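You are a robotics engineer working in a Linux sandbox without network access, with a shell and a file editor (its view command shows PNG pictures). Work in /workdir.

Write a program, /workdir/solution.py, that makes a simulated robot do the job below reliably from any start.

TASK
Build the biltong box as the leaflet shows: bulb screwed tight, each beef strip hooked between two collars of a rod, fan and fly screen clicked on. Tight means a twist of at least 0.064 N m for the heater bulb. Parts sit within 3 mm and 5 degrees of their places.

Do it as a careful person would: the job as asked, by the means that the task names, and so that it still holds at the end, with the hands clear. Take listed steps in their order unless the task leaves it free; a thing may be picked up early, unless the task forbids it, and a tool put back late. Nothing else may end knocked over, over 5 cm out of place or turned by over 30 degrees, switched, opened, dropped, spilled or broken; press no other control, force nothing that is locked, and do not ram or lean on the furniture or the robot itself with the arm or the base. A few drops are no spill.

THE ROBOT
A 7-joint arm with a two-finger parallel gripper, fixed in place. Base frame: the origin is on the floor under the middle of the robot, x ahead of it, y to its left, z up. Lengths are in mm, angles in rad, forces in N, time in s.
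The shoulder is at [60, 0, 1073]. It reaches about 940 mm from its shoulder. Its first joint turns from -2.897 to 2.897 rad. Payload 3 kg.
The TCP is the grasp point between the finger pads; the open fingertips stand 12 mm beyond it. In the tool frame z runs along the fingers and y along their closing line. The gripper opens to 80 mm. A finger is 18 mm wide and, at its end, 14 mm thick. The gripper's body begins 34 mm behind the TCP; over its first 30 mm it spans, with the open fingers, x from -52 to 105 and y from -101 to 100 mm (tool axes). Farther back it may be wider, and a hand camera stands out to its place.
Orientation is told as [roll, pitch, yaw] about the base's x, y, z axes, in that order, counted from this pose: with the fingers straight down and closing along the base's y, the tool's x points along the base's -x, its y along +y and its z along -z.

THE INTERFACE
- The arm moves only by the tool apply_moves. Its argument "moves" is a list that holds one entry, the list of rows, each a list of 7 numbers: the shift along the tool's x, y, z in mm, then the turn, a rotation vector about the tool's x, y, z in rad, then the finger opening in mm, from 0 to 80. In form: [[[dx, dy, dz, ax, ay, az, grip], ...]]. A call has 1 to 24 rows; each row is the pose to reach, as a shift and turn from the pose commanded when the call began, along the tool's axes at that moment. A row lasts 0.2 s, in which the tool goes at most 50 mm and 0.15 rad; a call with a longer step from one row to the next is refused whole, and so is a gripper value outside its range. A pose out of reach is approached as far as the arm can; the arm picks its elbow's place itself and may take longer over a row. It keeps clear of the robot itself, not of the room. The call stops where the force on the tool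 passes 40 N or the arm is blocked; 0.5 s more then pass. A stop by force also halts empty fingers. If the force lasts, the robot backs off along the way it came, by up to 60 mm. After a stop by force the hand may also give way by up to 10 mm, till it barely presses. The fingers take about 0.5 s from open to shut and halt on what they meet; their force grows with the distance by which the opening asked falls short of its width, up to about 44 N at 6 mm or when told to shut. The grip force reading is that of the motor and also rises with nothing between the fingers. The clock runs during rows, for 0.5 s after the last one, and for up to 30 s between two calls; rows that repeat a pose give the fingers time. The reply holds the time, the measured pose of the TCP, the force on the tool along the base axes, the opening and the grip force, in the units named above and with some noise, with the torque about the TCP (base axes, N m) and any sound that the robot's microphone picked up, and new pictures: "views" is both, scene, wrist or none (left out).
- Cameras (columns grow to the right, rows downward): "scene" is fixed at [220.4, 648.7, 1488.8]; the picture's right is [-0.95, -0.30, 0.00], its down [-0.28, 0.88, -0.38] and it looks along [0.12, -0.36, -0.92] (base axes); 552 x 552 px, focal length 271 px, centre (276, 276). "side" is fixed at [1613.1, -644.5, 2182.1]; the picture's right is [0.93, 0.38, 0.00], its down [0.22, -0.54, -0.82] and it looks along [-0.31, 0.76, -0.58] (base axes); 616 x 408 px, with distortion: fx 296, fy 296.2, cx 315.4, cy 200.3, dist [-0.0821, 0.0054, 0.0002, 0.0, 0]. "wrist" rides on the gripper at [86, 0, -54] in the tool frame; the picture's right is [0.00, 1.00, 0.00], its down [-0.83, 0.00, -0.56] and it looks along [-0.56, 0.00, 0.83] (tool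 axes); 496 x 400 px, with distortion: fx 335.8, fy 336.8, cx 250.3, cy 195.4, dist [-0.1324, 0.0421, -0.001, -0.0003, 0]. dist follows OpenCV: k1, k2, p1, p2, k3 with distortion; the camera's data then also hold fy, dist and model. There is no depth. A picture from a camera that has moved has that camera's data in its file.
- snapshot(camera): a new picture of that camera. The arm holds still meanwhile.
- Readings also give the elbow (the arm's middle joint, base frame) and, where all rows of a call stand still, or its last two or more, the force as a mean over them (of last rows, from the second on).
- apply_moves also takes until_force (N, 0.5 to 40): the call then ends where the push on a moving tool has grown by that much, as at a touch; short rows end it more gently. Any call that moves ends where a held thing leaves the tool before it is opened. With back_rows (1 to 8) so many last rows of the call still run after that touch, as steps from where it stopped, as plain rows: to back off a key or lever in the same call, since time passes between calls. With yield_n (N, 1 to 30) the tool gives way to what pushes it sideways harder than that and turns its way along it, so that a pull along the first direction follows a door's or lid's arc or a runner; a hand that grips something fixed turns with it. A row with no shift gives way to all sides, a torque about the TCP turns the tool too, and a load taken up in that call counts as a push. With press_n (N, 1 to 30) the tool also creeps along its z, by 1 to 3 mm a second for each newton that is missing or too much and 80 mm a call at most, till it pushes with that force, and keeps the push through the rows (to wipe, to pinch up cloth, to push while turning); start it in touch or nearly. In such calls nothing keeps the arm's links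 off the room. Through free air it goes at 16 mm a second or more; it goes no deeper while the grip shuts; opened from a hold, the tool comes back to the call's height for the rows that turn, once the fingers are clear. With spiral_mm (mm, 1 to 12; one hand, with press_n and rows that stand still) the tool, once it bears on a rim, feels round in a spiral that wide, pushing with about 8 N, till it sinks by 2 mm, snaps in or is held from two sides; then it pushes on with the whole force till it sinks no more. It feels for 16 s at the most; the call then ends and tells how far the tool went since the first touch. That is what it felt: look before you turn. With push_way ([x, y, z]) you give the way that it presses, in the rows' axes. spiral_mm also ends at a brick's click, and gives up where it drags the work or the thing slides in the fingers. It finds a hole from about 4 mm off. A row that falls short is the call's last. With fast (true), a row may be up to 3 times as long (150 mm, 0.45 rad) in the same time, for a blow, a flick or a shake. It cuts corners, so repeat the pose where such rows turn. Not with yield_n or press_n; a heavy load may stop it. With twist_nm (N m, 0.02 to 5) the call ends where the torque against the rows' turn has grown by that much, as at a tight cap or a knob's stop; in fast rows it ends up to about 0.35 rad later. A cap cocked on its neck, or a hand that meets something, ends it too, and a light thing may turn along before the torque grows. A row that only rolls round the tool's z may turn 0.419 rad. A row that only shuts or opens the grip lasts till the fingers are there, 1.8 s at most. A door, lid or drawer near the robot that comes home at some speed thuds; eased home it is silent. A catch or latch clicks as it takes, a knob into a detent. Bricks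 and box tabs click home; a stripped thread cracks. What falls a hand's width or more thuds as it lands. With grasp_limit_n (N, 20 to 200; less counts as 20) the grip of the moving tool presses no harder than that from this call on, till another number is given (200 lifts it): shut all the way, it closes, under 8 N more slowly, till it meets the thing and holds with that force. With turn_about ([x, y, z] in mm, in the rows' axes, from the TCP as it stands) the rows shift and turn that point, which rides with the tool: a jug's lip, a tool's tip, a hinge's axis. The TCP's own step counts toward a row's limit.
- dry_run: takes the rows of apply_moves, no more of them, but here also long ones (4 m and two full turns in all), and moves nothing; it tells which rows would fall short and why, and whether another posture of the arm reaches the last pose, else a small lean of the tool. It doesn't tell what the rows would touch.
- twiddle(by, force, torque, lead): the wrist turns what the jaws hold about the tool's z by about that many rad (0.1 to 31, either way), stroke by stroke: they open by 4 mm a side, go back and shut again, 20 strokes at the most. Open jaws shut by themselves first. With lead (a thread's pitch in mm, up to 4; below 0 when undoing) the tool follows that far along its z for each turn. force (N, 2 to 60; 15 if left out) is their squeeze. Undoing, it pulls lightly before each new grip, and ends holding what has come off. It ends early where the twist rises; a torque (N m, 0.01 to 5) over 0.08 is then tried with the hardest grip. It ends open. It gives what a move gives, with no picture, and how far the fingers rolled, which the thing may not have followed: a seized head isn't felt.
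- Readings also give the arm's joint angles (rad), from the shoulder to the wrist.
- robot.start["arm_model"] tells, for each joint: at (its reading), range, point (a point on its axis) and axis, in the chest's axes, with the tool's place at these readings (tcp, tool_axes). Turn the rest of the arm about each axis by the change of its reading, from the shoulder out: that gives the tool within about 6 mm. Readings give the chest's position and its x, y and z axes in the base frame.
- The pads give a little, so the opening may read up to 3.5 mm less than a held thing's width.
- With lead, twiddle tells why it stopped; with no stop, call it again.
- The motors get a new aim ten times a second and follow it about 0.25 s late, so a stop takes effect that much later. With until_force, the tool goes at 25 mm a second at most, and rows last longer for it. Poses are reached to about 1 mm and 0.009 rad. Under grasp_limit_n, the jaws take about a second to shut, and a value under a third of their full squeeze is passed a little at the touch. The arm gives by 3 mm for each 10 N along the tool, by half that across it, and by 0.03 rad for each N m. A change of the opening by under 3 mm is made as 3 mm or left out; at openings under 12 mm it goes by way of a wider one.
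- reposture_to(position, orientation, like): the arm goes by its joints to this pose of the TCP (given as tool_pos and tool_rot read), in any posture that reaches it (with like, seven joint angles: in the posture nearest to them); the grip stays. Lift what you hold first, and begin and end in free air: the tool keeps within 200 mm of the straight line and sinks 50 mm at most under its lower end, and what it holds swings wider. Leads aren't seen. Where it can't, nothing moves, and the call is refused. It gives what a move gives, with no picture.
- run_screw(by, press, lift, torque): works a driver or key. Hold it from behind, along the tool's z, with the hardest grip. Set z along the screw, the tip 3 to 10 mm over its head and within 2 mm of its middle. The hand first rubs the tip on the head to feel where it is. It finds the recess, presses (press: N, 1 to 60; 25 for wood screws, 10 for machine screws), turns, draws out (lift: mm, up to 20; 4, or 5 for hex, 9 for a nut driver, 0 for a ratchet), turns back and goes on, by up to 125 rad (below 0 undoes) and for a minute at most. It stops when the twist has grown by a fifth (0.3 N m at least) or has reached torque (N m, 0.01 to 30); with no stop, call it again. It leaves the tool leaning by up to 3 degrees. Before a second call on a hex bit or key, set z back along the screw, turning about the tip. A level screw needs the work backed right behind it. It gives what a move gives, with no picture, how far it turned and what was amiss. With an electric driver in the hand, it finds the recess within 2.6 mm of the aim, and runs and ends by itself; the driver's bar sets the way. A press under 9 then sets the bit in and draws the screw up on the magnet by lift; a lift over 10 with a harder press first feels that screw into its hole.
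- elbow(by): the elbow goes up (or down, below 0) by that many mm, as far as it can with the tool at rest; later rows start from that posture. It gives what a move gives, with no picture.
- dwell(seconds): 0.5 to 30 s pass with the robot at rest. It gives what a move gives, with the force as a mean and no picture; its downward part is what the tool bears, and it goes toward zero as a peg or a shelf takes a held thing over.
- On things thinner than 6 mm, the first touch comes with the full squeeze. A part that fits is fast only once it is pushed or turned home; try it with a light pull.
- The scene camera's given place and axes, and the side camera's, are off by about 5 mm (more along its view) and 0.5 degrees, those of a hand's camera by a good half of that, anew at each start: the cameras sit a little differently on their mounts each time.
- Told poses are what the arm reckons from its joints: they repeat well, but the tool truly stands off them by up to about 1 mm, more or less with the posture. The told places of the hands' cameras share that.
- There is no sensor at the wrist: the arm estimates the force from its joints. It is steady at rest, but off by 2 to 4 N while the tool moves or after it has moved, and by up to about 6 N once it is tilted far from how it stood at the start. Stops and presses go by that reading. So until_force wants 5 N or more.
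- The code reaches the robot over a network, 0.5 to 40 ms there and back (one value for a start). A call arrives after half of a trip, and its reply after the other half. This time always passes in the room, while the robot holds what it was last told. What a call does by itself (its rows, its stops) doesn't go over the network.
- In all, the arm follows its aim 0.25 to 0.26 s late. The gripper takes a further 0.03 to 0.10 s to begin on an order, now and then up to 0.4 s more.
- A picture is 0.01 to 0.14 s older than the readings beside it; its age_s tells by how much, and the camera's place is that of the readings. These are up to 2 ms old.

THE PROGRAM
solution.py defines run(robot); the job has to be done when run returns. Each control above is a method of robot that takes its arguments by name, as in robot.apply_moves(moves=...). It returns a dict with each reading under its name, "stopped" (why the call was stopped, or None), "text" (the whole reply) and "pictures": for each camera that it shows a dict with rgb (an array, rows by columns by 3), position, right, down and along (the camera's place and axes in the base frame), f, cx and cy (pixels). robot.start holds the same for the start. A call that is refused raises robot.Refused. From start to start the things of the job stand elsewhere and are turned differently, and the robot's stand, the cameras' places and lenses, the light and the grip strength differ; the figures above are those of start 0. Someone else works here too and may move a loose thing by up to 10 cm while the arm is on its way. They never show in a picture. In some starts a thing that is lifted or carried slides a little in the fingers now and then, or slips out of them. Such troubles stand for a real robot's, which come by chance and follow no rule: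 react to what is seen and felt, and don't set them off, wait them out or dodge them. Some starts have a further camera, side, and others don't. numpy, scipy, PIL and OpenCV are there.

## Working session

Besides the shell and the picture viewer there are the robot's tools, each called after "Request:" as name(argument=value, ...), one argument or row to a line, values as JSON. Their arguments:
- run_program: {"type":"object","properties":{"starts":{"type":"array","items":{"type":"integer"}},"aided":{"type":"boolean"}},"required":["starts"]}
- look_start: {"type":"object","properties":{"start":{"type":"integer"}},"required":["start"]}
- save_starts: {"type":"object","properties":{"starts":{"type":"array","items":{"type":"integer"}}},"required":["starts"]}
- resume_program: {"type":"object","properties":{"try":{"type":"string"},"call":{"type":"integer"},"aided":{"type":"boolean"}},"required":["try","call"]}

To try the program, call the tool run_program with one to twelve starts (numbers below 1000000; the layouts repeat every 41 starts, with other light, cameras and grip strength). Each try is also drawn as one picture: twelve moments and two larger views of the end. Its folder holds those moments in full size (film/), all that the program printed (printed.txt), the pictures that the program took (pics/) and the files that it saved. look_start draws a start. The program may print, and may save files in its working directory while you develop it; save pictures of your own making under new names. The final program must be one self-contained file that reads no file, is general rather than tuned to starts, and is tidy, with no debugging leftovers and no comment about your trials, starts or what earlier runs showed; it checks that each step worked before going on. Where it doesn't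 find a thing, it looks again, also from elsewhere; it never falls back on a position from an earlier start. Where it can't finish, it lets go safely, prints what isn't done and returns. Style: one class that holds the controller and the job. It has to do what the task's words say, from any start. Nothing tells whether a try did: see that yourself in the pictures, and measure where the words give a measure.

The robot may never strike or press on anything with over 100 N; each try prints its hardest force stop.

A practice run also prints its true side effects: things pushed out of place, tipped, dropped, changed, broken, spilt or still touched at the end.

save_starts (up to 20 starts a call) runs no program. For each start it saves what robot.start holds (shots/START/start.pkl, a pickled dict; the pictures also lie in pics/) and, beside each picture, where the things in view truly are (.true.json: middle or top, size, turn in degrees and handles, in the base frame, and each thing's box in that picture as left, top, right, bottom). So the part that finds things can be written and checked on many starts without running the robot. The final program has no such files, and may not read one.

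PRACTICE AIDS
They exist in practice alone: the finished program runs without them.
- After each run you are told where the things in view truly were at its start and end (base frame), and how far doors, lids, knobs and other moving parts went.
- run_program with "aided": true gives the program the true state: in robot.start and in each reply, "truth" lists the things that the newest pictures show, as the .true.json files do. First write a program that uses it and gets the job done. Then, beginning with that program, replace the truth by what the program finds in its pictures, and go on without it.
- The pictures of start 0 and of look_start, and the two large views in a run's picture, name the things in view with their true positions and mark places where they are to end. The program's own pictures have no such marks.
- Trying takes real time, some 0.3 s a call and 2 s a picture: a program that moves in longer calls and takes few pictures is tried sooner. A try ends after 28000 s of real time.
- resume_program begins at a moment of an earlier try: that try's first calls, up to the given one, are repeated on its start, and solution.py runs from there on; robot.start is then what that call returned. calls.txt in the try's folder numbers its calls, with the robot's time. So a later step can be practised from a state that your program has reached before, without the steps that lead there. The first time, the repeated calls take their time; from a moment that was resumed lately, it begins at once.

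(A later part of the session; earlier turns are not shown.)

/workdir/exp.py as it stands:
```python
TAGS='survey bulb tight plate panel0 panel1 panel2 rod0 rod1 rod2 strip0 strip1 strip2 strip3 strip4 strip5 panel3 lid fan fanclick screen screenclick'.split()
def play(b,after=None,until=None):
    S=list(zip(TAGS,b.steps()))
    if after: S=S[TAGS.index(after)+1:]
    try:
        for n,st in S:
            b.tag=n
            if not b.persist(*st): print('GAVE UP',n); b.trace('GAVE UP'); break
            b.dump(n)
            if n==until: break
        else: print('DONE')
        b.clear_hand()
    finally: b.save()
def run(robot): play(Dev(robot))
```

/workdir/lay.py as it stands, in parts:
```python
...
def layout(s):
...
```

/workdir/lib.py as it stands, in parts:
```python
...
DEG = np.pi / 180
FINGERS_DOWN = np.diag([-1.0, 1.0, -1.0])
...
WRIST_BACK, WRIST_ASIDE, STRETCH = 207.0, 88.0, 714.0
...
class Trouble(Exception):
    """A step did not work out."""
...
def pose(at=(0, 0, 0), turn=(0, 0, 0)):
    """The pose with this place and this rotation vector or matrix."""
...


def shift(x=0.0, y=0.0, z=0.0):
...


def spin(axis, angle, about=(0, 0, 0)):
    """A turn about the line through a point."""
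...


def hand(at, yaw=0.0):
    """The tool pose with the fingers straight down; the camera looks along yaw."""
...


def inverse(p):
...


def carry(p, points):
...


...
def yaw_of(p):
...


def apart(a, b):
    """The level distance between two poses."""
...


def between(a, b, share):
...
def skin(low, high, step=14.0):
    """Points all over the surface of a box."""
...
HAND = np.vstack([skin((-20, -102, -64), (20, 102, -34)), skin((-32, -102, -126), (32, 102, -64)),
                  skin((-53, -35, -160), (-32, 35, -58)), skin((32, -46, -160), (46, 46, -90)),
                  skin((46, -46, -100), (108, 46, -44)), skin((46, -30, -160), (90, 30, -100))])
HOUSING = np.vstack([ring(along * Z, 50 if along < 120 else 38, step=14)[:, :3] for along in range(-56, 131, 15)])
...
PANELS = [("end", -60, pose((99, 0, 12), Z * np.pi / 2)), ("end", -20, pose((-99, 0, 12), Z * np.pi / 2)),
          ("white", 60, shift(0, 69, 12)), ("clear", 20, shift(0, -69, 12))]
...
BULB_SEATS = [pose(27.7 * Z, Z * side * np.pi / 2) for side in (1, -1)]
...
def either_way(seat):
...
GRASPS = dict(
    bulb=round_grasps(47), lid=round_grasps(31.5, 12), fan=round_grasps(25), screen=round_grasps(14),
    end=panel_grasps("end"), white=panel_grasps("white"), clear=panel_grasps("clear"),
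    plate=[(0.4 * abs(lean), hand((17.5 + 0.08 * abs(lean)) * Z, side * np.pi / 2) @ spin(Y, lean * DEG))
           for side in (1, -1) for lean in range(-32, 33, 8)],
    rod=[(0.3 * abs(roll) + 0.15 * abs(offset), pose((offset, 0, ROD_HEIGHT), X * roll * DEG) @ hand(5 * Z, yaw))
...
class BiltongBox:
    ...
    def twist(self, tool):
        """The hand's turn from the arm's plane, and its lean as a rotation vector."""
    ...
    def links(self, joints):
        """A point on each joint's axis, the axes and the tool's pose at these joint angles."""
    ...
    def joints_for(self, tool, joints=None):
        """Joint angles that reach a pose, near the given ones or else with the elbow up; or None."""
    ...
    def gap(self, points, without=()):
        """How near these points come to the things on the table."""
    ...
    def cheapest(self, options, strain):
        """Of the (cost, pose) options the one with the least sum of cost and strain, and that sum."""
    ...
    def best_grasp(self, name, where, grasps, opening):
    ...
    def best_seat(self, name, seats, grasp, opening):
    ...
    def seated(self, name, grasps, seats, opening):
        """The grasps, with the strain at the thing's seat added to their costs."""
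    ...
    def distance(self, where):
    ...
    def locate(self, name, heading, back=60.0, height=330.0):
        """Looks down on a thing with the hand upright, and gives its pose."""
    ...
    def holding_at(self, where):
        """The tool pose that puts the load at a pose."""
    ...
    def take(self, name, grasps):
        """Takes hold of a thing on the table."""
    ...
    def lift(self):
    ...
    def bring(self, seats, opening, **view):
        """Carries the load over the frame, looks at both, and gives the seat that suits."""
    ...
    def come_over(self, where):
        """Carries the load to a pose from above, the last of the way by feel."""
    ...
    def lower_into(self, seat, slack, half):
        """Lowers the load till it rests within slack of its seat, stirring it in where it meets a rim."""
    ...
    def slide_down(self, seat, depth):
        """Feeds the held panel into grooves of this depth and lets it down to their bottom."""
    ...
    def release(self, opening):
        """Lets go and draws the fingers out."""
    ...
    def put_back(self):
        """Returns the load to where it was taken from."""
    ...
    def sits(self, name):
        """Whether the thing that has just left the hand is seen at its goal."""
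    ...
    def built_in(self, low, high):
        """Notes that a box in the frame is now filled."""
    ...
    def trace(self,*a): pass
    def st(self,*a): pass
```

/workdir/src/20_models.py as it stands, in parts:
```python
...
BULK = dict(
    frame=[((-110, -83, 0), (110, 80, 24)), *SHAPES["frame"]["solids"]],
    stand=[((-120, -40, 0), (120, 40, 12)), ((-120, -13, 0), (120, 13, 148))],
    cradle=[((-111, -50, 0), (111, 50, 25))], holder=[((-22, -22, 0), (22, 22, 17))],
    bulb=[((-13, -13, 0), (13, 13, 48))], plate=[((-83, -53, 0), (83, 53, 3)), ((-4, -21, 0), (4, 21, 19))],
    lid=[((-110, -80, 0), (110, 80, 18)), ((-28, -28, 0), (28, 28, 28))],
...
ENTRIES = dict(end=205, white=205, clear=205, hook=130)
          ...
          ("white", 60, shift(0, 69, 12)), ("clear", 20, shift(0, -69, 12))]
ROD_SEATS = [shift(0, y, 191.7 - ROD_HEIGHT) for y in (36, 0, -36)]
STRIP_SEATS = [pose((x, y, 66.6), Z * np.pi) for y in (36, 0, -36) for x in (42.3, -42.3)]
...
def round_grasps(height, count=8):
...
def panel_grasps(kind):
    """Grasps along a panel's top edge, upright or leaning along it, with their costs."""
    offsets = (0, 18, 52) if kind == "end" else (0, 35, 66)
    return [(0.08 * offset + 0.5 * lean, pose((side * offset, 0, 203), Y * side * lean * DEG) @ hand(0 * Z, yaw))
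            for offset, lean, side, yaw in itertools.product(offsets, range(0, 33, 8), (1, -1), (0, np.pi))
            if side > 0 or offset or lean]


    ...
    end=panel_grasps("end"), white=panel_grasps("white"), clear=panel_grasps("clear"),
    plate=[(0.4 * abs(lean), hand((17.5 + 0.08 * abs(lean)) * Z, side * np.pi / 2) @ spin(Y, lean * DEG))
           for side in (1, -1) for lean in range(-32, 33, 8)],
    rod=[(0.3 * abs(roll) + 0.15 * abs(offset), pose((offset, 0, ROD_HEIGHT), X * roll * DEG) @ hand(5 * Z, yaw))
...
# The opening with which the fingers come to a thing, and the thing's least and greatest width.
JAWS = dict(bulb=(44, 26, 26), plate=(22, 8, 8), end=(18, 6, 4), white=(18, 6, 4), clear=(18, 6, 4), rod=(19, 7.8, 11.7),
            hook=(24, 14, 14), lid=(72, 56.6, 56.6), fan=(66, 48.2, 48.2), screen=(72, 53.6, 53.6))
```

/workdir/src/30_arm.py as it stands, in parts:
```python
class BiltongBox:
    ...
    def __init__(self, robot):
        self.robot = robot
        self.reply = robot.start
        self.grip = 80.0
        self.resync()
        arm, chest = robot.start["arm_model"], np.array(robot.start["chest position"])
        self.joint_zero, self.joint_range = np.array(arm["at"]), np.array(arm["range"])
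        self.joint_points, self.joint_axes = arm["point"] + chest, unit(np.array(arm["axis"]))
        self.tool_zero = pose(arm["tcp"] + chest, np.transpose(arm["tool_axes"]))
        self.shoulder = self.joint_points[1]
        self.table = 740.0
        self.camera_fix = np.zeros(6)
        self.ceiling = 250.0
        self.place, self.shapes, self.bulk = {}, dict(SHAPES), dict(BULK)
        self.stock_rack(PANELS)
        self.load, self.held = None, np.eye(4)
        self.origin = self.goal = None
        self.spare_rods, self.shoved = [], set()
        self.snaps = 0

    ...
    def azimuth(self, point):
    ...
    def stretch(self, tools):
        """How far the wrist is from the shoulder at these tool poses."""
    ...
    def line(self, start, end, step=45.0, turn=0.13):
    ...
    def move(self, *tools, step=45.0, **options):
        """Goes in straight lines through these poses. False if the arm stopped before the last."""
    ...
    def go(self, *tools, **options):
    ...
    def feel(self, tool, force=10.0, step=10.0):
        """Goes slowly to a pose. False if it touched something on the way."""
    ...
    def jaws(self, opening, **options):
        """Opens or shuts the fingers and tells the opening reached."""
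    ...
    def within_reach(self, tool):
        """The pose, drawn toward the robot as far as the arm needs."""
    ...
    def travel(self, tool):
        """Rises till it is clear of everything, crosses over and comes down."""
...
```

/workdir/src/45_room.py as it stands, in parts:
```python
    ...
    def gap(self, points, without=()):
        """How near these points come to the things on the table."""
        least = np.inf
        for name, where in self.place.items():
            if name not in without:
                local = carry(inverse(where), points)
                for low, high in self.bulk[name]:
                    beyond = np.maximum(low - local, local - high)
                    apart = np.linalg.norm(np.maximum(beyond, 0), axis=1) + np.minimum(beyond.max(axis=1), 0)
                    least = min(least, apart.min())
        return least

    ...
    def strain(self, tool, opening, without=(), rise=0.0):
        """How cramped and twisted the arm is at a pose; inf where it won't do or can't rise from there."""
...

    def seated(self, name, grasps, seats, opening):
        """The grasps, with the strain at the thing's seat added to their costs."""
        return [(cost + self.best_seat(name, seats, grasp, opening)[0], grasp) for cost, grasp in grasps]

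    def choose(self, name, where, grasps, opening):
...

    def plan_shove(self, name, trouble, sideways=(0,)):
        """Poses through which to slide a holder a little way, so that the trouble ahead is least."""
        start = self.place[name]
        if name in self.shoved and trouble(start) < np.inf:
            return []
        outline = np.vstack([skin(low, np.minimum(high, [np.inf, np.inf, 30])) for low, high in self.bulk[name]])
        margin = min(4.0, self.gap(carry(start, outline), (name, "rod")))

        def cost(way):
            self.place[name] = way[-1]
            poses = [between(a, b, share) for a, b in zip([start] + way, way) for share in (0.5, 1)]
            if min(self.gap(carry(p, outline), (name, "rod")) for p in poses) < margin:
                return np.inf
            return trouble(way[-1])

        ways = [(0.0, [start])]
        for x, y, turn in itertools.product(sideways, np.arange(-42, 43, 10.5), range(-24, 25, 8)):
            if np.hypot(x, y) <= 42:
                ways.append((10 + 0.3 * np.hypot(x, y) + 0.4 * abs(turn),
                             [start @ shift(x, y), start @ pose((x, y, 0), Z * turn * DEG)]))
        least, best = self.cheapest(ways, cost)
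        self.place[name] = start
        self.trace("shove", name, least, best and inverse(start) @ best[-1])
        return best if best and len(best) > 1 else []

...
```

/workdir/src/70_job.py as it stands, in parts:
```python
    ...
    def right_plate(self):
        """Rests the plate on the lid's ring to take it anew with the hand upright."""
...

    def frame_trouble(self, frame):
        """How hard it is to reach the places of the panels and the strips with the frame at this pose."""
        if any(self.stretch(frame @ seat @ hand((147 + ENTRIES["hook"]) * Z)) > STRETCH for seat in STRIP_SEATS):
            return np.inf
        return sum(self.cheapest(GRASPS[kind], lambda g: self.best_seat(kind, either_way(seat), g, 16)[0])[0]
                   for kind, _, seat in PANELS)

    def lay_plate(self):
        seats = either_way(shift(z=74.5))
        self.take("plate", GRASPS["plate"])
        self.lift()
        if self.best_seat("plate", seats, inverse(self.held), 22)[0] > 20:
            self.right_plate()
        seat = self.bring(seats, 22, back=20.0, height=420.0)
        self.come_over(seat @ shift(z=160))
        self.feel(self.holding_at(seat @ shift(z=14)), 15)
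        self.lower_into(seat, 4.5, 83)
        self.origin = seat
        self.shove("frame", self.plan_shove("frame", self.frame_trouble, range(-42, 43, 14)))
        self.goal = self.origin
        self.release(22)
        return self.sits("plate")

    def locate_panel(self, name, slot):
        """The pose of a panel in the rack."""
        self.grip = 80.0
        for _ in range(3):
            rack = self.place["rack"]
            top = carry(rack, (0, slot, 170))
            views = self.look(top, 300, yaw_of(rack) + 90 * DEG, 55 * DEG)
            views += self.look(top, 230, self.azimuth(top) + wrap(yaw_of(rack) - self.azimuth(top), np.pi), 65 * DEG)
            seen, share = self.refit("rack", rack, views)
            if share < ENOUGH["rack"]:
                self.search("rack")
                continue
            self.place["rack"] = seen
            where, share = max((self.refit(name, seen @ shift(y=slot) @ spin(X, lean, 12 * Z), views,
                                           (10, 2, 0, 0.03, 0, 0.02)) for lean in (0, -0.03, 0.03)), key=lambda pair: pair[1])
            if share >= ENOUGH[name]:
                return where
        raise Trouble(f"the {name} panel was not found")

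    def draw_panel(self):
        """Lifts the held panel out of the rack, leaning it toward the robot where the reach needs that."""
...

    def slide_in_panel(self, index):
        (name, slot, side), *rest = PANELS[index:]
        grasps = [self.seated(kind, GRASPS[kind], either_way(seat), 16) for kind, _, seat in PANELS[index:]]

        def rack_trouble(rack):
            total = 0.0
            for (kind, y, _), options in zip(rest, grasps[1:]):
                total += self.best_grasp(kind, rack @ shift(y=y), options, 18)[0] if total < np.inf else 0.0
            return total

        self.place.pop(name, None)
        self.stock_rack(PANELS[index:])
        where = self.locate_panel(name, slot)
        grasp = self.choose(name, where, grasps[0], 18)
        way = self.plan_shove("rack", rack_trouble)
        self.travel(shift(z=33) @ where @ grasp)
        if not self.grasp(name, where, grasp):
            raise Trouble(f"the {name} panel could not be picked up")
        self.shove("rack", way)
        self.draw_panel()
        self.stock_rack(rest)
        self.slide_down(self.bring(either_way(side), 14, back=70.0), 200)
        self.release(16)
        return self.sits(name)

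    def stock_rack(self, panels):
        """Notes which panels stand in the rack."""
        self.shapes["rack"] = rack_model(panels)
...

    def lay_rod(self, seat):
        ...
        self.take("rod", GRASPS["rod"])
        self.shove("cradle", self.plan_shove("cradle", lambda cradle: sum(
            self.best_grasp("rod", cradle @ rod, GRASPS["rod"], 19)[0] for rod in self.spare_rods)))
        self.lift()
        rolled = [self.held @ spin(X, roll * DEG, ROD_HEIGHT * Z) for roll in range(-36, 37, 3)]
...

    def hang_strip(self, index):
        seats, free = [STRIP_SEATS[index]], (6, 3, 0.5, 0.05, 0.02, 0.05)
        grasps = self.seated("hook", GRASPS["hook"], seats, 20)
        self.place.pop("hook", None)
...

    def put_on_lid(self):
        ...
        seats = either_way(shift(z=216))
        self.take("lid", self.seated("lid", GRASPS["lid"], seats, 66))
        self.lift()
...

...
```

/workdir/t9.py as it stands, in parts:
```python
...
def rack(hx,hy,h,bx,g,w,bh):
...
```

View /workdir/v/m.png

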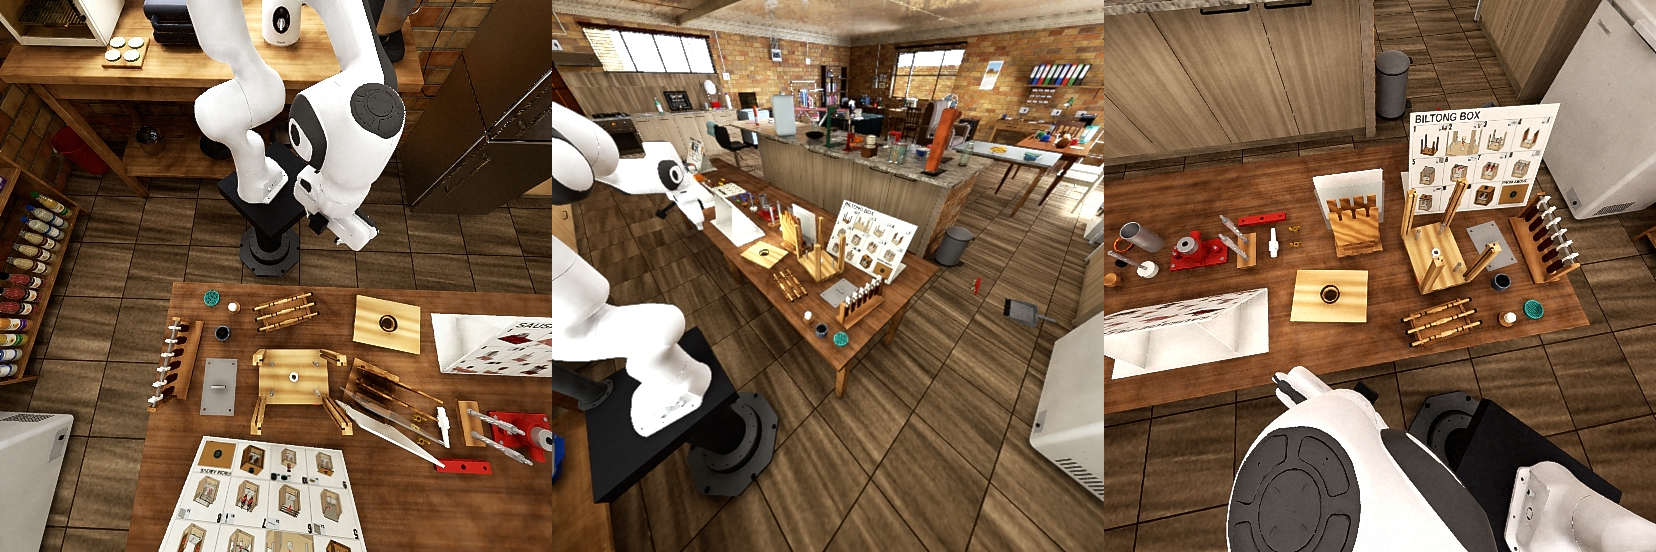

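```bash
cd /workdir; cat > plan.py <<'E'
from lay import *
import sys,time
def fine(b,name,trouble,xs,ys,ts,ignore=()):
    start=b.place[name]
    outline=np.vstack([skin(low,np.minimum(high,[np.inf,np.inf,30])) for low,high in b.bulk[name]])
    margin=min(4.0,b.gap(carry(start,outline),(name,'rod')+ignore))
    def cost(p):
        b.place[name]=p
        if min(b.gap(carry(between(start,p,s),outline),(name,'rod')+ignore) for s in (1,.66,.33))<margin-0.01: return np.inf
        return trouble(p)
    ways=[(0.0,start)]+[(10+.3*np.hypot(x,y)+.4*abs(t),start@pose((x,y,0),Z*t*DEG)) for x in xs for y in ys for t in ts if np.hypot(x,y)<=43]
    c,p=b.cheapest(ways,cost); b.place[name]=start
    return c,p
def d(a,p): 
    if p is None: return None
    q=inverse(a)@p; return (round(q[0,3]),round(q[1,3]),round(np.degrees(yaw_of(q))))
def gd(g): return None if g is None else (round(g[0,3]),round(np.degrees(np.arccos(-g[2,2]))))
for s in map(int,sys.argv[1:]):
    b,L,ys=layout(s); t0=time.time()
    b.place=dict(L); b.table=740
    cp=b.best_grasp('plate',L['plate'],GRASPS['plate'],22)[0]; del b.place['plate']
    cb=b.best_seat('bulb',BULB_SEATS,hand(47*Z),36)[0]; cs=b.best_seat('plate',either_way(shift(z=74.5)),hand(17.5*Z,np.pi/2),22)[0]
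    c,p=fine(b,'frame',b.frame_trouble,range(-42,43,14),range(-42,43,14),range(-24,25,8))
    print(s,f'plate {cp:.0f} bulbseat {cb:.0f} plateseat {cs:.0f} frame',round(c,0),d(L['frame'],p),end=' ')
    if p is not None: b.place['frame']=p
    G=[b.seated(k,GRASPS[k],either_way(se),16) for k,_,se in PANELS]
    def tr(r):
        t=0
        for (k,y,_),g in list(zip(PANELS,G))[:0:-1]:
            t+=b.best_grasp(k,r@shift(y=y),g,18)[0] if t<np.inf else 0
        return t
    c0,g0=b.best_grasp('end',L['rack']@shift(y=-60),G[0],18)
    print('end1',round(c0,0),gd(g0),end=' ')
    for ig in ((),('lid',)):
        c,p=fine(b,'rack',tr,range(-42,43,14),range(-42,1,7),range(-24,25,4),ig)
        print('rack',ig,round(c,0),d(L['rack'],p),end=' ')
        if p is not None:
            b.place['rack']=p
            print([gd(b.best_grasp(k,p@shift(y=y),g,18)[1]) for (k,y,_),g in list(zip(PANELS,G))[1:]],end=' '); break
    print(f'{time.time()-t0:.0f}s',flush=True)
E
(python3 plan.py 0 1 2 3 4 6 7 8 9 10 > v/a.txt &  python3 plan.py 5 11 12 13 14 15 16 17 18 19 > v/b.txt; wait); sort -n v/a.txt v/b.txt
```

```text
0 plate 16 bulbseat 11 plateseat 0 frame 12.0 (0, 0, 0) end1 2.0 (0, 0) rack () 37.0 (-14, -14, -12) [(0, 0), (35, 8), (0, 0)] 9s
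1 plate 8 bulbseat 17 plateseat 0 frame 19.0 (0, -14, 0) end1 2.0 (0, 0) rack () 43.0 (0, -42, -20) [(0, 0), (35, 0), (0, 0)] 11s
2 plate 15 bulbseat 10 plateseat 0 frame 5.0 (0, 0, 0) end1 1.0 (0, 0) rack () 9.0 (0, 0, 0) [(0, 0), (0, 0), (0, 0)] 3s
3 plate 8 bulbseat 23 plateseat 0 frame 5.0 (0, 0, 0) end1 2.0 (0, 0) rack () 9.0 (0, 0, 0) [(0, 0), (0, 0), (0, 0)] 3s
4 plate 9 bulbseat 10 plateseat 0 frame 43.0 (0, 28, -8) end1 12.0 (18, 16) rack () 85.0 (-14, -35, -24) [(18, 16), (35, 16), (35, 24)] 13s
5 plate 13 bulbseat 25 plateseat 1 frame 40.0 (-14, 28, 0) end1 8.0 (0, 8) rack () 132.0 (42, -7, -16) [(18, 8), (66, 32), (66, 16)] 7s
6 plate 32 bulbseat 20 plateseat 0 frame 13.0 (0, 0, 0) end1 1.0 (0, 0) rack () 41.0 (0, 0, 0) [(0, 0), (0, 16), (35, 0)] 9s
7 plate inf bulbseat 25 plateseat 0 frame 5.0 (0, 0, 0) end1 2.0 (0, 0) rack () 21.0 (0, 0, 0) [(0, 0), (66, 8), (0, 0)] 7s
8 plate 19 bulbseat 20 plateseat 0 frame 5.0 (0, 0, 0) end1 2.0 (0, 0) rack () 12.0 (0, 0, 0) [(0, 0), (0, 0), (0, 0)] 4s
9 plate 25 bulbseat 21 plateseat 0 frame 5.0 (0, 0, 0) end1 2.0 (0, 0) rack () 11.0 (0, 0, 0) [(0, 0), (0, 0), (0, 0)] 3s
10 plate 24 bulbseat 25 plateseat 0 frame 5.0 (0, 0, 0) end1 2.0 (0, 0) rack () 9.0 (0, 0, 0) [(0, 0), (0, 0), (0, 0)] 3s
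11 plate 13 bulbseat 11 plateseat 0 frame 5.0 (0, 0, 0) end1 2.0 (0, 0) rack () 36.0 (0, -42, 0) [(0, 0), (35, 0), (0, 0)] 14s
12 plate 21 bulbseat 19 plateseat 0 frame 5.0 (0, 0, 0) end1 2.0 (0, 0) rack () 37.0 (0, -28, -20) [(0, 0), (35, 0), (0, 0)] 12s
13 plate 38 bulbseat 15 plateseat 0 frame 5.0 (0, 0, 0) end1 2.0 (0, 0) rack () 14.0 (0, 0, 0) [(0, 0), (35, 0), (0, 0)] 4s
14 plate 8 bulbseat 20 plateseat 2 frame 5.0 (0, 0, 0) end1 4.0 (0, 0) rack () 8.0 (0, 0, 0) [(0, 0), (0, 0), (0, 0)] 3s
15 plate inf bulbseat 24 plateseat 0 frame 5.0 (0, 0, 0) end1 2.0 (0, 0) rack () 38.0 (0, -42, -8) [(0, 0), (35, 0), (0, 0)] 13s
16 plate 16 bulbseat 26 plateseat 0 frame 5.0 (0, 0, 0) end1 2.0 (0, 0) rack () 10.0 (0, 0, 0) [(0, 0), (0, 0), (0, 0)] 3s
17 plate 13 bulbseat 21 plateseat 0 frame 5.0 (0, 0, 0) end1 2.0 (0, 0) rack () 36.0 (0, -21, -20) [(0, 0), (35, 0), (0, 0)] 11s
18 plate 8 bulbseat 27 plateseat 2 frame 27.0 (28, 0, 0) end1 16.0 (0, 16) rack () 116.0 (28, -28, -24) [(18, 8), (66, 16), (66, 8)] 23s
19 plate 17 bulbseat 17 plateseat 0 frame 5.0 (0, 0, 0) end1 2.0 (0, 0) rack () 10.0 (0, 0, 0) [(0, 0), (0, 0), (0, 0)] 3s
```

```bash
cd /workdir; cat > t14.py <<'E'
from lay import *
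def parts(self,tool,opening,without):
    joints=self.joints_for(tool)
    if joints is None: return None
    points, axes, _ = self.links(joints)
    housing = carry(pose(points[5], np.c_[axes[4], np.cross(axes[5], axes[4]), axes[5]]), HOUSING)
    forearm = [point - back * axes[4] for point in housing[::3] if (point - points[5]) @ axes[5] > 40 for back in (40, 80)]
    body=carry(tool,HAND)
    return [round(x) for x in (self.gap(body,('stand','plate')),self.gap(body,('frame','plate')),self.gap(housing,('stand',))-5,self.gap(np.array(forearm),('stand',))-5,self.gap(housing,('frame',))-5,body[:,2].min()-740)],round(np.degrees(self.twist(tool)[0]))
for s in (7,15,13,6):
    b,L,ys=layout(s); b.place=dict(L); print('start',s)
    for side in (1,-1):
        for lean in range(-40,41,8):
            g=hand((17.5+.08*abs(lean))*Z,side*np.pi/2)@spin(Y,lean*DEG)
            r=parts(b,L['plate']@g,22,('plate',))
            if r and min(r[0])>-25: print('  ',side,lean,r)
E
python3 t14.py
```

```text
start 7
   1 -40 ([75, -13, 72, 79, 6, -15], 105)
   1 -32 ([64, -13, 40, 52, 20, 0], 105)
   1 -24 ([54, -13, 7, 29, 36, 16], 105)
   1 -16 ([44, -13, -12, 15, 49, 31], 105)
   1 -8 ([34, -13, -9, 7, 61, 47], 105)
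   1 0 ([26, -9, -10, 13, 69, 52], 105)
   1 8 ([5, -1, 7, 26, 74, 49], 105)
   1 16 ([-10, 8, 17, 37, 80, 46], 105)
   1 24 ([-10, 19, 12, 44, 92, 42], 105)
   1 32 ([-10, 31, -4, 50, 105, 38], 105)
   1 40 ([-9, 42, -11, 58, 99, 31], 105)
   -1 -40 ([-11, 42, -10, 22, 67, -15], -75)
   -1 -32 ([-10, 50, 1, 45, 87, 0], -75)
   -1 -24 ([-8, 58, 12, 42, 96, 16], -75)
   -1 -16 ([-6, 65, 17, 37, 80, 31], -75)
   -1 -8 ([-6, 55, 7, 26, 74, 47], -75)
   -1 0 ([-6, 47, -10, 13, 69, 52], -75)
   -1 8 ([-5, 28, -9, 7, 61, 49], -75)
   -1 16 ([-5, 8, -13, 15, 49, 46], -75)
   -1 24 ([0, -9, 7, 29, 36, 42], -75)
   -1 32 ([10, -12, 40, 52, 20, 38], -75)
   -1 40 ([24, -11, 72, 79, 6, 31], -75)
start 15
   1 -40 ([92, -13, 86, 89, 1, -15], 110)
   1 -32 ([81, -13, 53, 63, 14, 0], 110)
   1 -24 ([70, -13, 20, 34, 30, 16], 110)
   1 -16 ([60, -13, -8, 13, 44, 31], 110)
   1 -8 ([51, -13, -12, 1, 58, 47], 110)
   1 0 ([42, -9, -13, 6, 69, 52], 110)
   1 8 ([20, -2, -10, 15, 77, 49], 110)
   1 16 ([1, 7, 5, 23, 84, 46], 110)
   1 24 ([-7, 18, 10, 32, 95, 42], 110)
   1 32 ([-8, 31, 0, 40, 94, 38], 110)
   1 40 ([-8, 45, -13, 49, 87, 31], 110)
   -1 -40 ([-11, 69, -10, 30, 66, -15], -70)
   -1 -32 ([-10, 71, 1, 40, 87, 0], -70)
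   -1 -24 ([-9, 73, 10, 32, 95, 16], -70)
   -1 -16 ([-10, 65, 5, 23, 84, 31], -70)
   -1 -8 ([-11, 55, -10, 15, 77, 47], -70)
   -1 0 ([-10, 47, -13, 6, 69, 52], -70)
   -1 8 ([-3, 28, -12, 1, 58, 49], -70)
   -1 16 ([5, 8, -8, 13, 44, 46], -70)
   -1 24 ([16, -9, 20, 34, 30, 42], -70)
   -1 32 ([28, -13, 53, 63, 14, 38], -70)
   -1 40 ([41, -11, 86, 89, 1, 31], -70)
start 13
   1 -40 ([-11, 61, -12, 53, 73, -15], -81)
   1 -32 ([-10, 66, -14, 34, 93, 0], -81)
   1 -24 ([-8, 72, -11, 18, 110, 16], -81)
   1 -16 ([-5, 77, -2, 18, 94, 31], -81)
   1 -8 ([-4, 81, -10, 13, 86, 47], -81)
   1 0 ([-4, 77, -10, 0, 83, 52], -81)
   1 8 ([-5, 57, -10, 0, 76, 49], -81)
   1 16 ([-5, 36, -11, 17, 64, 46], -81)
   1 24 ([2, 16, 14, 35, 50, 42], -81)
   1 32 ([15, 0, 48, 60, 32, 38], -81)
   1 40 ([28, -13, 80, 88, 14, 31], -81)
   -1 -40 ([80, -13, 81, 88, 14, -15], 99)
   -1 -32 ([69, -13, 48, 60, 32, 0], 99)
   -1 -24 ([59, -12, 14, 35, 49, 16], 99)
   -1 -16 ([49, -2, -11, 17, 64, 31], 99)
   -1 -8 ([39, 8, -10, 0, 76, 47], 99)
   -1 0 ([31, 21, -10, 0, 82, 52], 99)
   -1 8 ([9, 28, -10, 13, 85, 49], 99)
   -1 16 ([-7, 37, -2, 17, 94, 46], 99)
   -1 24 ([-7, 48, -5, 21, 111, 42], 99)
   -1 32 ([-7, 61, -13, 24, 113, 38], 99)
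   -1 40 ([-7, 61, -8, 35, 107, 31], 99)
start 6
   1 -40 ([95, -13, 82, 90, 2, -15], 107)
   1 -32 ([84, -13, 51, 65, 21, 0], 107)
   1 -24 ([74, -13, 20, 36, 40, 16], 107)
   1 -16 ([64, -13, -5, 14, 57, 31], 107)
   1 -8 ([54, -7, -9, 9, 73, 47], 107)
   1 0 ([46, 6, -9, 13, 86, 52], 107)
   1 8 ([24, 13, -1, 22, 97, 49], 107)
   1 16 ([3, 22, 13, 33, 106, 46], 107)
   1 24 ([-9, 33, 14, 42, 100, 42], 107)
   1 32 ([-9, 45, 4, 49, 90, 38], 107)
   1 40 ([-9, 59, -8, 57, 82, 31], 107)
   -1 -40 ([-11, 63, -6, 60, 67, -15], -73)
   -1 -32 ([-10, 71, 4, 48, 87, 0], -73)
   -1 -24 ([-8, 80, 14, 42, 100, 16], -73)
   -1 -16 ([-7, 79, 13, 33, 106, 31], -73)
   -1 -8 ([-6, 70, -1, 22, 97, 47], -73)
   -1 0 ([-5, 61, -10, 13, 86, 52], -73)
   -1 8 ([-2, 42, -9, 9, 73, 49], -73)
   -1 16 ([7, 22, -5, 14, 58, 46], -73)
   -1 24 ([18, 1, 20, 36, 40, 42], -73)
   -1 32 ([30, -13, 51, 65, 21, 38], -73)
   -1 40 ([44, -13, 82, 90, 2, 31], -73)
```

```bash
cd /workdir; cp -r src src_v2; python3 - <<'E'
import re
def sub(f,a,b,n=1):
    s=open(f).read(); assert s.count(a)>=1,(f,a); open(f,'w').write(s.replace(a,b) if n==0 else s.replace(a,b,n))
s=open('src/45_room.py').read()
s=s[:s.index('    def plan_shove')]+'''    def plan_shove(self, name, trouble):
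        """The pose near its first place at which a holder gives the least trouble; None if it had best stay."""
        start, without = self.place[name], (name, "rod")
        if name not in self.home or apart(self.home[name], start) > 55:
            self.home[name] = start
        outline = np.vstack([skin(low, np.minimum(high, [np.inf, np.inf, 30])) for low, high in self.bulk[name]])
        margin = min(4.0, self.gap(carry(start, outline), without)) - 0.1

        def farthest(where):
            return np.linalg.norm(carry(where, outline)[:, :2] - self.shoulder[:2], axis=1).max()

        def cost(goal):
            self.place[name] = goal
            way = (carry(between(start, goal, share), outline) for share in (1.0, 0.6, 0.3))
            if goal is not start and (farthest(goal) > farthest(self.home[name]) + 15
                                      or any(self.gap(points, without) < margin for points in way)):
                return np.inf
            return trouble(goal)

        options, steps = [(0.0, start)], np.arange(-42, 43, 10.5)
        for x, y, turn in itertools.product(steps, steps, range(-24, 25, 4)):
            goal = self.home[name] @ pose((x, y, 0), Z * turn * DEG)
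            if np.hypot(x, y) <= 42:
                options.append((12 + 0.3 * apart(goal, start) + 0.4 * abs(yaw_of(inverse(start) @ goal)) / DEG, goal))
        least, best = self.cheapest(options, cost)
        self.place[name] = start
        self.trace("shove", name, least, None if best is None else inverse(start) @ best)
        return None if best is start else best

    def drag(self, name, goal):
        """Slides a holder to a pose by the part of it that is in the fingers."""
        handle = inverse(self.place[name]) @ self.aim
        try:
            self.move(*(where @ handle for where in self.line(self.place[name], goal, 4.0, 0.02)), until_force=25)
        finally:
            self.st("shoved")
            self.place[name] = self.aim @ inverse(handle)

    def make_room(self, name, trouble, part, where):
        """Slides a holder a little way, by a part with this pose, if that eases the work ahead. True if it did."""
        start, goal, opening = self.place[name], self.plan_shove(name, trouble), JAWS[part][0]
        if goal is None:
            return False
        self.place[name] = goal
        grasps = [(cost + self.strain(goal @ inverse(start) @ where @ grasp, opening, (name,)), grasp)
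                  for cost, grasp in GRASPS[part]]
        self.place[name] = start
        handle = where @ self.choose(part, where, grasps, opening)
        self.grip = opening
        self.travel(shift(z=33) @ handle)
        if self.feel(handle):
            self.jaws(0, grasp_limit_n=200)
            self.drag(name, goal)
            self.jaws(opening)
        self.go(self.within_reach(self.aim @ shift(z=-45)), step=15)
        return True
'''
open('src/45_room.py','w').write(s)
sub('src/45_room.py','''                    apart = np.linalg.norm(np.maximum(beyond, 0), axis=1) + np.minimum(beyond.max(axis=1), 0)
                    least = min(least, apart.min())''','''                    gaps = np.linalg.norm(np.maximum(beyond, 0), axis=1) + np.minimum(beyond.max(axis=1), 0)
                    least = min(least, gaps.min())''')
sub('src/45_room.py','''    def seated(self, name, grasps, seats, opening):
        """The grasps, with the strain at the thing's seat added to their costs."""
        return [(cost + self.best_seat(name, seats, grasp, opening)[0], grasp) for cost, grasp in grasps]''','''    def seated(self, name, seats, opening, most=np.inf):
        """A thing's grasps, with the strain at its seat, up to the most, added to their costs."""
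        return [(cost + min(most, self.best_seat(name, seats, grasp, opening)[0]), grasp) for cost, grasp in GRASPS[name]]''')
sub('src/30_arm.py','''        self.stock_rack(PANELS)
''','''        self.panels = list(PANELS)
        self.stock_rack(self.panels)
''')
sub('src/30_arm.py','self.spare_rods, self.shoved = [], set()','self.spare_rods, self.home = [], {}')
sub('src/20_models.py','''    offsets = (0, 18, 52) if kind == "end" else (0, 35, 66)
    return [(0.08 * offset + 0.5 * lean, pose((side * offset, 0, 203), Y * side * lean * DEG) @ hand(0 * Z, yaw))
            for offset, lean, side, yaw in itertools.product(offsets, range(0, 33, 8), (1, -1), (0, np.pi))
            if side > 0 or offset or lean]''','''    offsets = (0, 18, 52) if kind == "end" else (0, 35, 66, 82)
    return [(0.08 * offset + 0.5 * lean, pose((side * offset, 0, 203), Y * side * lean * DEG) @ hand(0 * Z, yaw))
            for offset, lean, side, yaw in itertools.product(offsets, range(0, 49, 8), (1, -1), (0, np.pi))
            if (side > 0 or offset or lean) and (lean <= 32 or offset == offsets[-1])]''')
sub('src/20_models.py','''    plate=[(0.4 * abs(lean), hand((17.5 + 0.08 * abs(lean)) * Z, side * np.pi / 2) @ spin(Y, lean * DEG))
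           for side in (1, -1) for lean in range(-32, 33, 8)],''','''    frame=[(0.0, shift(x, y) @ grasp) for x in (99, -99) for y in (69, -69) for _, grasp in round_grasps(217, 4)],
    plate=[(0.4 * abs(lean) + 0.3 * abs(offset), hand((0, offset, 17.5 + 0.08 * abs(lean)), yaw) @ spin(Y, lean * DEG))
           for offset in (0, 10, -10) for lean in range(-32, 33, 8) for yaw in (np.pi / 2, -np.pi / 2)],''')
sub('src/20_models.py','''JAWS = dict(bulb=(44, 26, 26), plate=(22, 8, 8), end=(18, 6, 4), white=(18, 6, 4), clear=(18, 6, 4), rod=(19, 7.8, 11.7),
            hook=(24, 14, 14), lid=(72, 56.6, 56.6), fan=(66, 48.2, 48.2), screen=(72, 53.6, 53.6))''','''JAWS = dict(frame=(38, 22, 22), bulb=(44, 26, 26), plate=(22, 8, 8), end=(18, 6, 4), white=(18, 6, 4), clear=(18, 6, 4),
            rod=(19, 7.8, 11.7), hook=(24, 14, 14), lid=(72, 56.6, 56.6), fan=(66, 48.2, 48.2), screen=(72, 53.6, 53.6))

# The strain at a thing's seat beyond which it is rather put down and taken anew.
REGRASP = 22.0''')
s=open('src/70_job.py').read()
a=s.index('    def frame_trouble'); b=s.index('    def locate_panel')
s=s[:a]+'''    def frame_trouble(self, frame):
        """How hard it is to get at the plate, and at the seats of panels and strips, with the frame at this pose."""
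        if any(self.stretch(frame @ seat @ hand((147 + ENTRIES["hook"]) * Z)) > STRETCH for seat in STRIP_SEATS):
            return np.inf
        total = self.best_grasp("plate", self.place["plate"], GRASPS["plate"], 22)[0] if "plate" in self.place else 0.0
        for kind, _, side in PANELS:
            if total < np.inf:
                total += self.cheapest(GRASPS[kind], lambda g: self.best_seat(kind, either_way(side), g, 16)[0])[0]
        return total

    def set_frame_right(self):
        """Slides the frame to where there is room to work, if it has to."""
        for _ in range(3):
            self.grip = 80.0
            frame = self.locate("frame", self.azimuth(self.place["frame"][:3, 3]))
            if not self.make_room("frame", self.frame_trouble, "frame", frame):
                break

    def lay_plate(self):
        seats = either_way(shift(z=74.5))
        self.set_frame_right()
        self.take("plate", GRASPS["plate"])
        self.lift()
        if self.best_seat("plate", seats, inverse(self.held), 22)[0] > REGRASP:
            self.right_plate()
        seat = self.bring(seats, 22, back=20.0, height=420.0)
        self.come_over(seat @ shift(z=160))
        self.feel(self.holding_at(seat @ shift(z=14)), 15)
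        self.lower_into(seat, 4.5, 83)
        self.release(22)
        return self.sits("plate")

'''+s[b:]
a=s.index('    def slide_in_panel'); b=s.index('    def stock_rack')
s=s[:a]+'''    def panel_plan(self, panels):
        """The costed grasps of each of these panels, and a measure of the trouble of taking them from the rack."""
        grasps = [self.seated(kind, either_way(side), 16, np.inf if slot == NEAR_SLOT else REGRASP)
                  for kind, slot, side in panels]

        def trouble(rack):
            total = 0.0
            for (kind, slot, _), options in sorted(zip(panels, grasps), key=lambda pair: -pair[0][1]):
                if total < np.inf:
                    total += self.best_grasp(kind, rack @ shift(y=slot), options, 18)[0]
            return total

        return grasps[0], trouble

    def take_panel(self, index):
        """Draws a panel out of the rack, which is first slid within reach."""
        (name, slot, _), *rest = panels = self.panels[index:]
        self.place.pop(name, None)
        self.stock_rack(panels)
        grasps, trouble = self.panel_plan(panels)
        for chances in (2, 1, 0):
            where = self.locate_panel(name, slot)
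            if not (chances and self.make_room("rack", trouble, name, where)):
                break
        grasp = self.choose(name, where, grasps, 18)
        self.travel(shift(z=33) @ where @ grasp)
        if not self.grasp(name, where, grasp):
            raise Trouble(f"the {name} panel could not be picked up")
        self.draw_panel()
        self.stock_rack(rest)

    def slide_in_panel(self, index):
        """Slides a panel into the frame, by way of the rack's nearest slot if it had to be taken awkwardly."""
        name, slot, side = self.panels[index]
        self.take_panel(index)
        if slot != NEAR_SLOT and self.best_seat(name, either_way(side), inverse(self.held), 16)[0] > REGRASP:
            self.origin, self.panels[index] = self.place["rack"] @ shift(y=NEAR_SLOT), (name, NEAR_SLOT, side)
            self.put_back()
            self.take_panel(index)
        self.slide_down(self.bring(either_way(side), 14, back=70.0), 200)
        self.release(16)
        return self.sits(name)

'''+s[b:]
open('src/70_job.py','w').write(s)
sub('src/70_job.py','''        self.shove("cradle", self.plan_shove("cradle", lambda cradle: sum(
            self.best_grasp("rod", cradle @ rod, GRASPS["rod"], 19)[0] for rod in self.spare_rods)))
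''','''        goal = self.plan_shove("cradle", lambda cradle: sum(
            self.best_grasp("rod", cradle @ rod, GRASPS["rod"], 19)[0] for rod in self.spare_rods))
        if goal is not None:
            self.drag("cradle", goal)
            self.origin = self.aim @ self.held
''')
sub('src/70_job.py','self.seated("hook", GRASPS["hook"], seats, 20)','self.seated("hook", seats, 20)')
sub('src/70_job.py','self.seated("lid", GRASPS["lid"], seats, 66)','self.seated("lid", seats, 66)')
sub('src/20_models.py','''ROD_SEATS =''','''NEAR_SLOT = -60
ROD_SEATS =''')
E
./build.sh exp.py
cat > plan.py <<'E'
from lay import *
import sys,time
def d(a,p): 
    if p is None: return None
    q=inverse(a)@p; return (round(q[0,3]),round(q[1,3]),round(np.degrees(yaw_of(q))))
def gd(g): return None if g is None else (round(np.hypot(g[0,3],g[1,3])),round(np.degrees(np.arccos(-g[2,2]))))
def study(b,L,tag):
    t0=time.time(); b.place=dict(L); b.table=740; o=[tag]
    def shove(n,tr):
        p=b.plan_shove(n,tr)
        if p is not None: o.append(f'{n}{d(b.home[n],p)}'); b.place[n]=p
    shove('frame',b.frame_trouble)
    c,g=b.best_grasp('plate',L['plate'],GRASPS['plate'],22); del b.place['plate']
    o.append(f'plate {c:.0f}{gd(g)}')
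    if g is not None and b.best_seat('plate',either_way(shift(z=74.5)),g,22)[0]>REGRASP:
        up=hand(17.5*Z,yaw_of(g@pose(turn=FINGERS_DOWN)))
        o.append('rest %.0f'%min(b.strain(w@up,22)+b.strain(w@g,22) for w in (L['lid']@pose(28*Z,Z*k*np.pi/6) for k in range(12))))
    for i in range(4):
        k,sl,side=PANELS[i]; b.stock_rack(PANELS[i:]); G,tr=b.panel_plan(PANELS[i:]); shove('rack',tr)
        c,g=b.best_grasp(k,b.place['rack']@shift(y=sl),G,18); o.append(f'{k} {c:.0f}{gd(g)}')
        if g is not None and i and b.best_seat(k,either_way(side),g,16)[0]>REGRASP:
            w=b.place['rack']@shift(y=-60); b.stock_rack(PANELS[i+1:]); c1=b.strain(w@g,18,('rack',),33)
            P=[(k,-60,side)]+PANELS[i+1:]; b.stock_rack(P); c,g=b.best_grasp(k,w,b.panel_plan(P)[0],18); o.append(f'VIA {c1:.0f} {c:.0f}{gd(g)}')
        b.built_in(*np.sort(carry(side,BULK[k][0]),axis=0))
        if i==2:
            rods=[shift(y=y) for y in (-36,0,36)]; C=b.place['cradle']; rods.sort(key=lambda r:-apart(C@r,b.place['frame']))
            o.append('rod %.0f'%b.best_grasp('rod',C@rods[0],GRASPS['rod'],19)[0])
            shove('cradle',lambda c:sum(b.best_grasp('rod',c@r,GRASPS['rod'],19)[0] for r in rods[1:]))
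            o.append(' '.join('%.0f'%b.best_grasp('rod',b.place['cradle']@r,GRASPS['rod'],19)[0] for r in rods[1:]))
            S=max(either_way(L['stand']),key=lambda p:b.distance(p@shift(x=1)))
            o.append('hooks '+' '.join('/'.join('%.0f'%b.best_grasp('hook',w,b.seated('hook',[STRIP_SEATS[j]],20),24)[0] for w in either_way(S@shift(x=37*j-92.5))) for j in range(6)))
    b.stock_rack([]); o.append('lid %.0f'%b.best_grasp('lid',L['lid'],b.seated('lid',either_way(shift(z=216)),66),72)[0])
    print(*o,f'{time.time()-t0:.0f}s',flush=True)
if __name__=='__main__':
    for s in map(int,sys.argv[1:]):
        b,L,ys=layout(s); study(b,L,s)
E
(python3 plan.py 0 1 2 3 4 6 7 8 9 10 > v/a.txt &  python3 plan.py 5 11 12 13 14 15 16 17 18 19 > v/b.txt; wait); sort -n v/a.txt v/b.txt
```

```text
Still running in the background as job /tmp/bash_jobs.1000/a992b2595d24 (pid 5061).
```

```bash
cd /workdir; sort -n v/a.txt v/b.txt; top -bn1 | head -12
```

```text
0 plate 15(10, 24) rest 38 rack(0, 0, -20) end 2(0, 0) end 2(0, 0) white 14(66, 0) rod 2 6 12 hooks 21/22 21/22 3/3 2/3 3/3 19/inf clear 3(0, 0) lid 1 101s
1 plate 8(0, 16) rest 38 rack(0, -32, -12) end 2(0, 0) end 2(0, 0) white 32(0, 32) rod 2 2 2 hooks 22/22 22/22 3/3 3/3 3/3 3/3 clear 4(0, 0) lid 1 58s
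2 plate 13(10, 16) rest 38 end 1(0, 0) end 2(0, 0) white 3(0, 0) rod 2 2 2 hooks 22/22 21/22 3/3 2/3 3/3 2/3 clear 3(0, 0) lid 1 20s
3 plate 8(0, 8) end 2(0, 0) end 2(0, 0) white 4(0, 0) rod 2 cradle(0, -42, -12) 2 9 hooks 22/22 22/22 3/3 3/3 3/3 3/3 clear 4(0, 0) lid 1 186s
4 frame(10, 32, -8) plate 5(0, 8) rack(11, -32, -12) end 5(0, 8) end 10(18, 8) white 23(66, 8) rod 2 cradle(-11, -32, 24) 2 4 hooks 25/21 22/21 7/2 3/2 7/2 3/2 clear 33(82, 0) VIA 1 infNone lid 1 183s
5 frame(10, 32, 0) plate 9(0, 16) rest 38 end 13(18, 8) end infNone white infNone rod 2 cradle(0, -42, 8) 2 8 hooks 25/21 26/21 7/2 7/2 7/2 7/2 rack(21, -10, -12) clear 31(66, 16) lid 0 175s
11 plate 13(0, 16) rest 38 rack(0, -42, 0) end 2(0, 0) end 3(0, 0) white 7(35, 0) rod 2 2 12 hooks 22/22 21/22 3/3 3/3 3/3 2/3 clear 4(0, 0) lid 1 32s
12 plate 21(0, 24) rest 38 rack(11, -21, -24) end 1(0, 0) end 2(0, 0) white 6(35, 0) rod 2 8 13 hooks 21/22 21/inf 2/3 2/inf 2/3 2/inf clear 3(0, 0) lid 0 102s
13 frame(0, 0, 24) plate 8(0, 0) end 3(0, 0) end 2(0, 0) white 7(35, 0) rod 4 2 3 hooks 22/21 22/21 3/2 3/3 3/2 3/2 clear 4(0, 0) lid 1 111s
top - 16:26:26 up  3:56,  0 users,  load average: 2.01, 1.81, 1.09
Tasks: 84 total, 3 running, 81 sleep, 0 d-sleep, 0 stopped, 0 zombie
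%Cpu(s):100.0 us,  0.0 sy,  0.0 ni,  0.0 id,  0.0 wa,  0.0 hi,  0.0 si,  0.0 st 
MiB Mem :   3984.7 total,   3584.5 free,    420.8 used,    203.1 buff/cache     
MiB Swap:      0.0 total,      0.0 free,      0.0 used.   3564.0 avail Mem 

  PID USER      PR  NI    VIRT    RES    SHR S  %CPU  %MEM     TIME+ COMMAND
 5072 agent     20   0  498200 100148  52048 R 101.9   2.5   9:40.64 python3.13
 5071 agent     20   0  499700 101524  51944 R  97.1   2.5   9:37.90 python3.13
    1 root      10 -10   65464  13324   9984 S   0.0   0.3   0:38.84 process_a+
    2 root      20   0       0      0      0 S   0.0   0.0   0:00.00 kthreadd
    3 root      20   0       0      0      0 S   0.0   0.0   0:00.00 pool_work+
```

```bash
cd /workdir; kill -- -$(cat /tmp/bash_jobs.1000/a992b2595d24/pid); sort -n v/a.txt v/b.txt | cut -c1-250; cat > t15.py <<'E'
from plan import *
import cProfile,pstats
b,L,ys=layout(11)
cProfile.run('study(b,L,11)','v/prof'); pstats.Stats('v/prof').sort_stats('cumtime').print_stats(22)
E
python3 t15.py | cut -c1-150
```

```text
0 plate 15(10, 24) rest 38 rack(0, 0, -20) end 2(0, 0) end 2(0, 0) white 14(66, 0) rod 2 6 12 hooks 21/22 21/22 3/3 2/3 3/3 19/inf clear 3(0, 0) lid 1 101s
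1 plate 8(0, 16) rest 38 rack(0, -32, -12) end 2(0, 0) end 2(0, 0) white 32(0, 32) rod 2 2 2 hooks 22/22 22/22 3/3 3/3 3/3 3/3 clear 4(0, 0) lid 1 58s
2 plate 13(10, 16) rest 38 end 1(0, 0) end 2(0, 0) white 3(0, 0) rod 2 2 2 hooks 22/22 21/22 3/3 2/3 3/3 2/3 clear 3(0, 0) lid 1 20s
3 plate 8(0, 8) end 2(0, 0) end 2(0, 0) white 4(0, 0) rod 2 cradle(0, -42, -12) 2 9 hooks 22/22 22/22 3/3 3/3 3/3 3/3 clear 4(0, 0) lid 1 186s
4 frame(10, 32, -8) plate 5(0, 8) rack(11, -32, -12) end 5(0, 8) end 10(18, 8) white 23(66, 8) rod 2 cradle(-11, -32, 24) 2 4 hooks 25/21 22/21 7/2 3/2 7/2 3/2 clear 33(82, 0) VIA 1 infNone lid 1 183s
5 frame(10, 32, 0) plate 9(0, 16) rest 38 end 13(18, 8) end infNone white infNone rod 2 cradle(0, -42, 8) 2 8 hooks 25/21 26/21 7/2 7/2 7/2 7/2 rack(21, -10, -12) clear 31(66, 16) lid 0 175s
11 plate 13(0, 16) rest 38 rack(0, -42, 0) end 2(0, 0) end 3(0, 0) white 7(35, 0) rod 2 2 12 hooks 22/22 21/22 3/3 3/3 3/3 2/3 clear 4(0, 0) lid 1 32s
12 plate 21(0, 24) rest 38 rack(11, -21, -24) end 1(0, 0) end 2(0, 0) white 6(35, 0) rod 2 8 13 hooks 21/22 21/inf 2/3 2/inf 2/3 2/inf clear 3(0, 0) lid 0 102s
13 frame(0, 0, 24) plate 8(0, 0) end 3(0, 0) end 2(0, 0) white 7(35, 0) rod 4 2 3 hooks 22/21 22/21 3/2 3/3 3/2 3/2 clear 4(0, 0) lid 1 111s
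11 plate 13(0, 16) rest 38 rack(0, -42, 0) end 2(0, 0) end 3(0, 0) white 7(35, 0) rod 2 2 12 hooks 22/22 21/22 3/3 3/3 3/3 2/3 clear 4(0, 0) lid 1 43s
Tue Dec 29 16:27:40 2026    v/prof

         31862636 function calls (31860156 primitive calls) in 43.032 seconds

   Ordered by: cumulative time
   List reduced from 211 to 22 due to restriction <22>

   ncalls  tottime  percall  cumtime  percall filename:lineno(function)
        1    0.000    0.000   43.032   43.032 {built-in method builtins.exec}
        1    0.000    0.000   43.032   43.032 <string>:1(<module>)
        1    0.001    0.001   43.032   43.032 /workdir/plan.py:7(study)
2308/1011    0.044    0.000   42.592    0.042 /workdir/lib.py:809(cheapest)
    31835    0.141    0.000   40.922    0.001 /workdir/lib.py:801(strain)
     5131    1.594    0.000   37.176    0.007 /workdir/lib.py:786(clearance)
        6    0.001    0.000   28.678    4.780 /workdir/plan.py:9(shove)
        6    0.036    0.006   28.677    4.779 /workdir/lib.py:836(plan_shove)
      680    0.004    0.000   28.501    0.042 /workdir/lib.py:847(cost)
      958    0.002    0.000   24.629    0.026 /workdir/lib.py:817(best_grasp)
    29531    0.065    0.000   24.560    0.001 /workdir/lib.py:818(<lambda>)
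     5131    0.834    0.000   18.685    0.004 /workdir/lib.py:426(joints_for)
     1224    0.004    0.000   16.297    0.013 /workdir/lib.py:820(best_seat)
     2280    0.011    0.000   16.283    0.007 /workdir/lib.py:823(<lambda>)
    16376    4.127    0.000   16.004    0.001 /workdir/lib.py:774(gap)
       23    0.003    0.000   13.125    0.571 /workdir/lib.py:825(seated)
      410    0.006    0.000   13.027    0.032 /workdir/lib.py:1350(trouble)
       30    0.001    0.000   12.988    0.433 /workdir/lib.py:1282(frame_trouble)
    39205    1.165    0.000   11.434    0.000 /workdir/lib.py:417(links)
        4    0.000    0.000   11.206    2.802 /workdir/lib.py:1345(panel_plan)
   274707    1.219    0.000    9.242    0.000 /workdir/lib.py:59(spin)
  1048267    9.079    0.000    9.079    0.000 {method 'reduce' of 'numpy.ufunc' objects}
```

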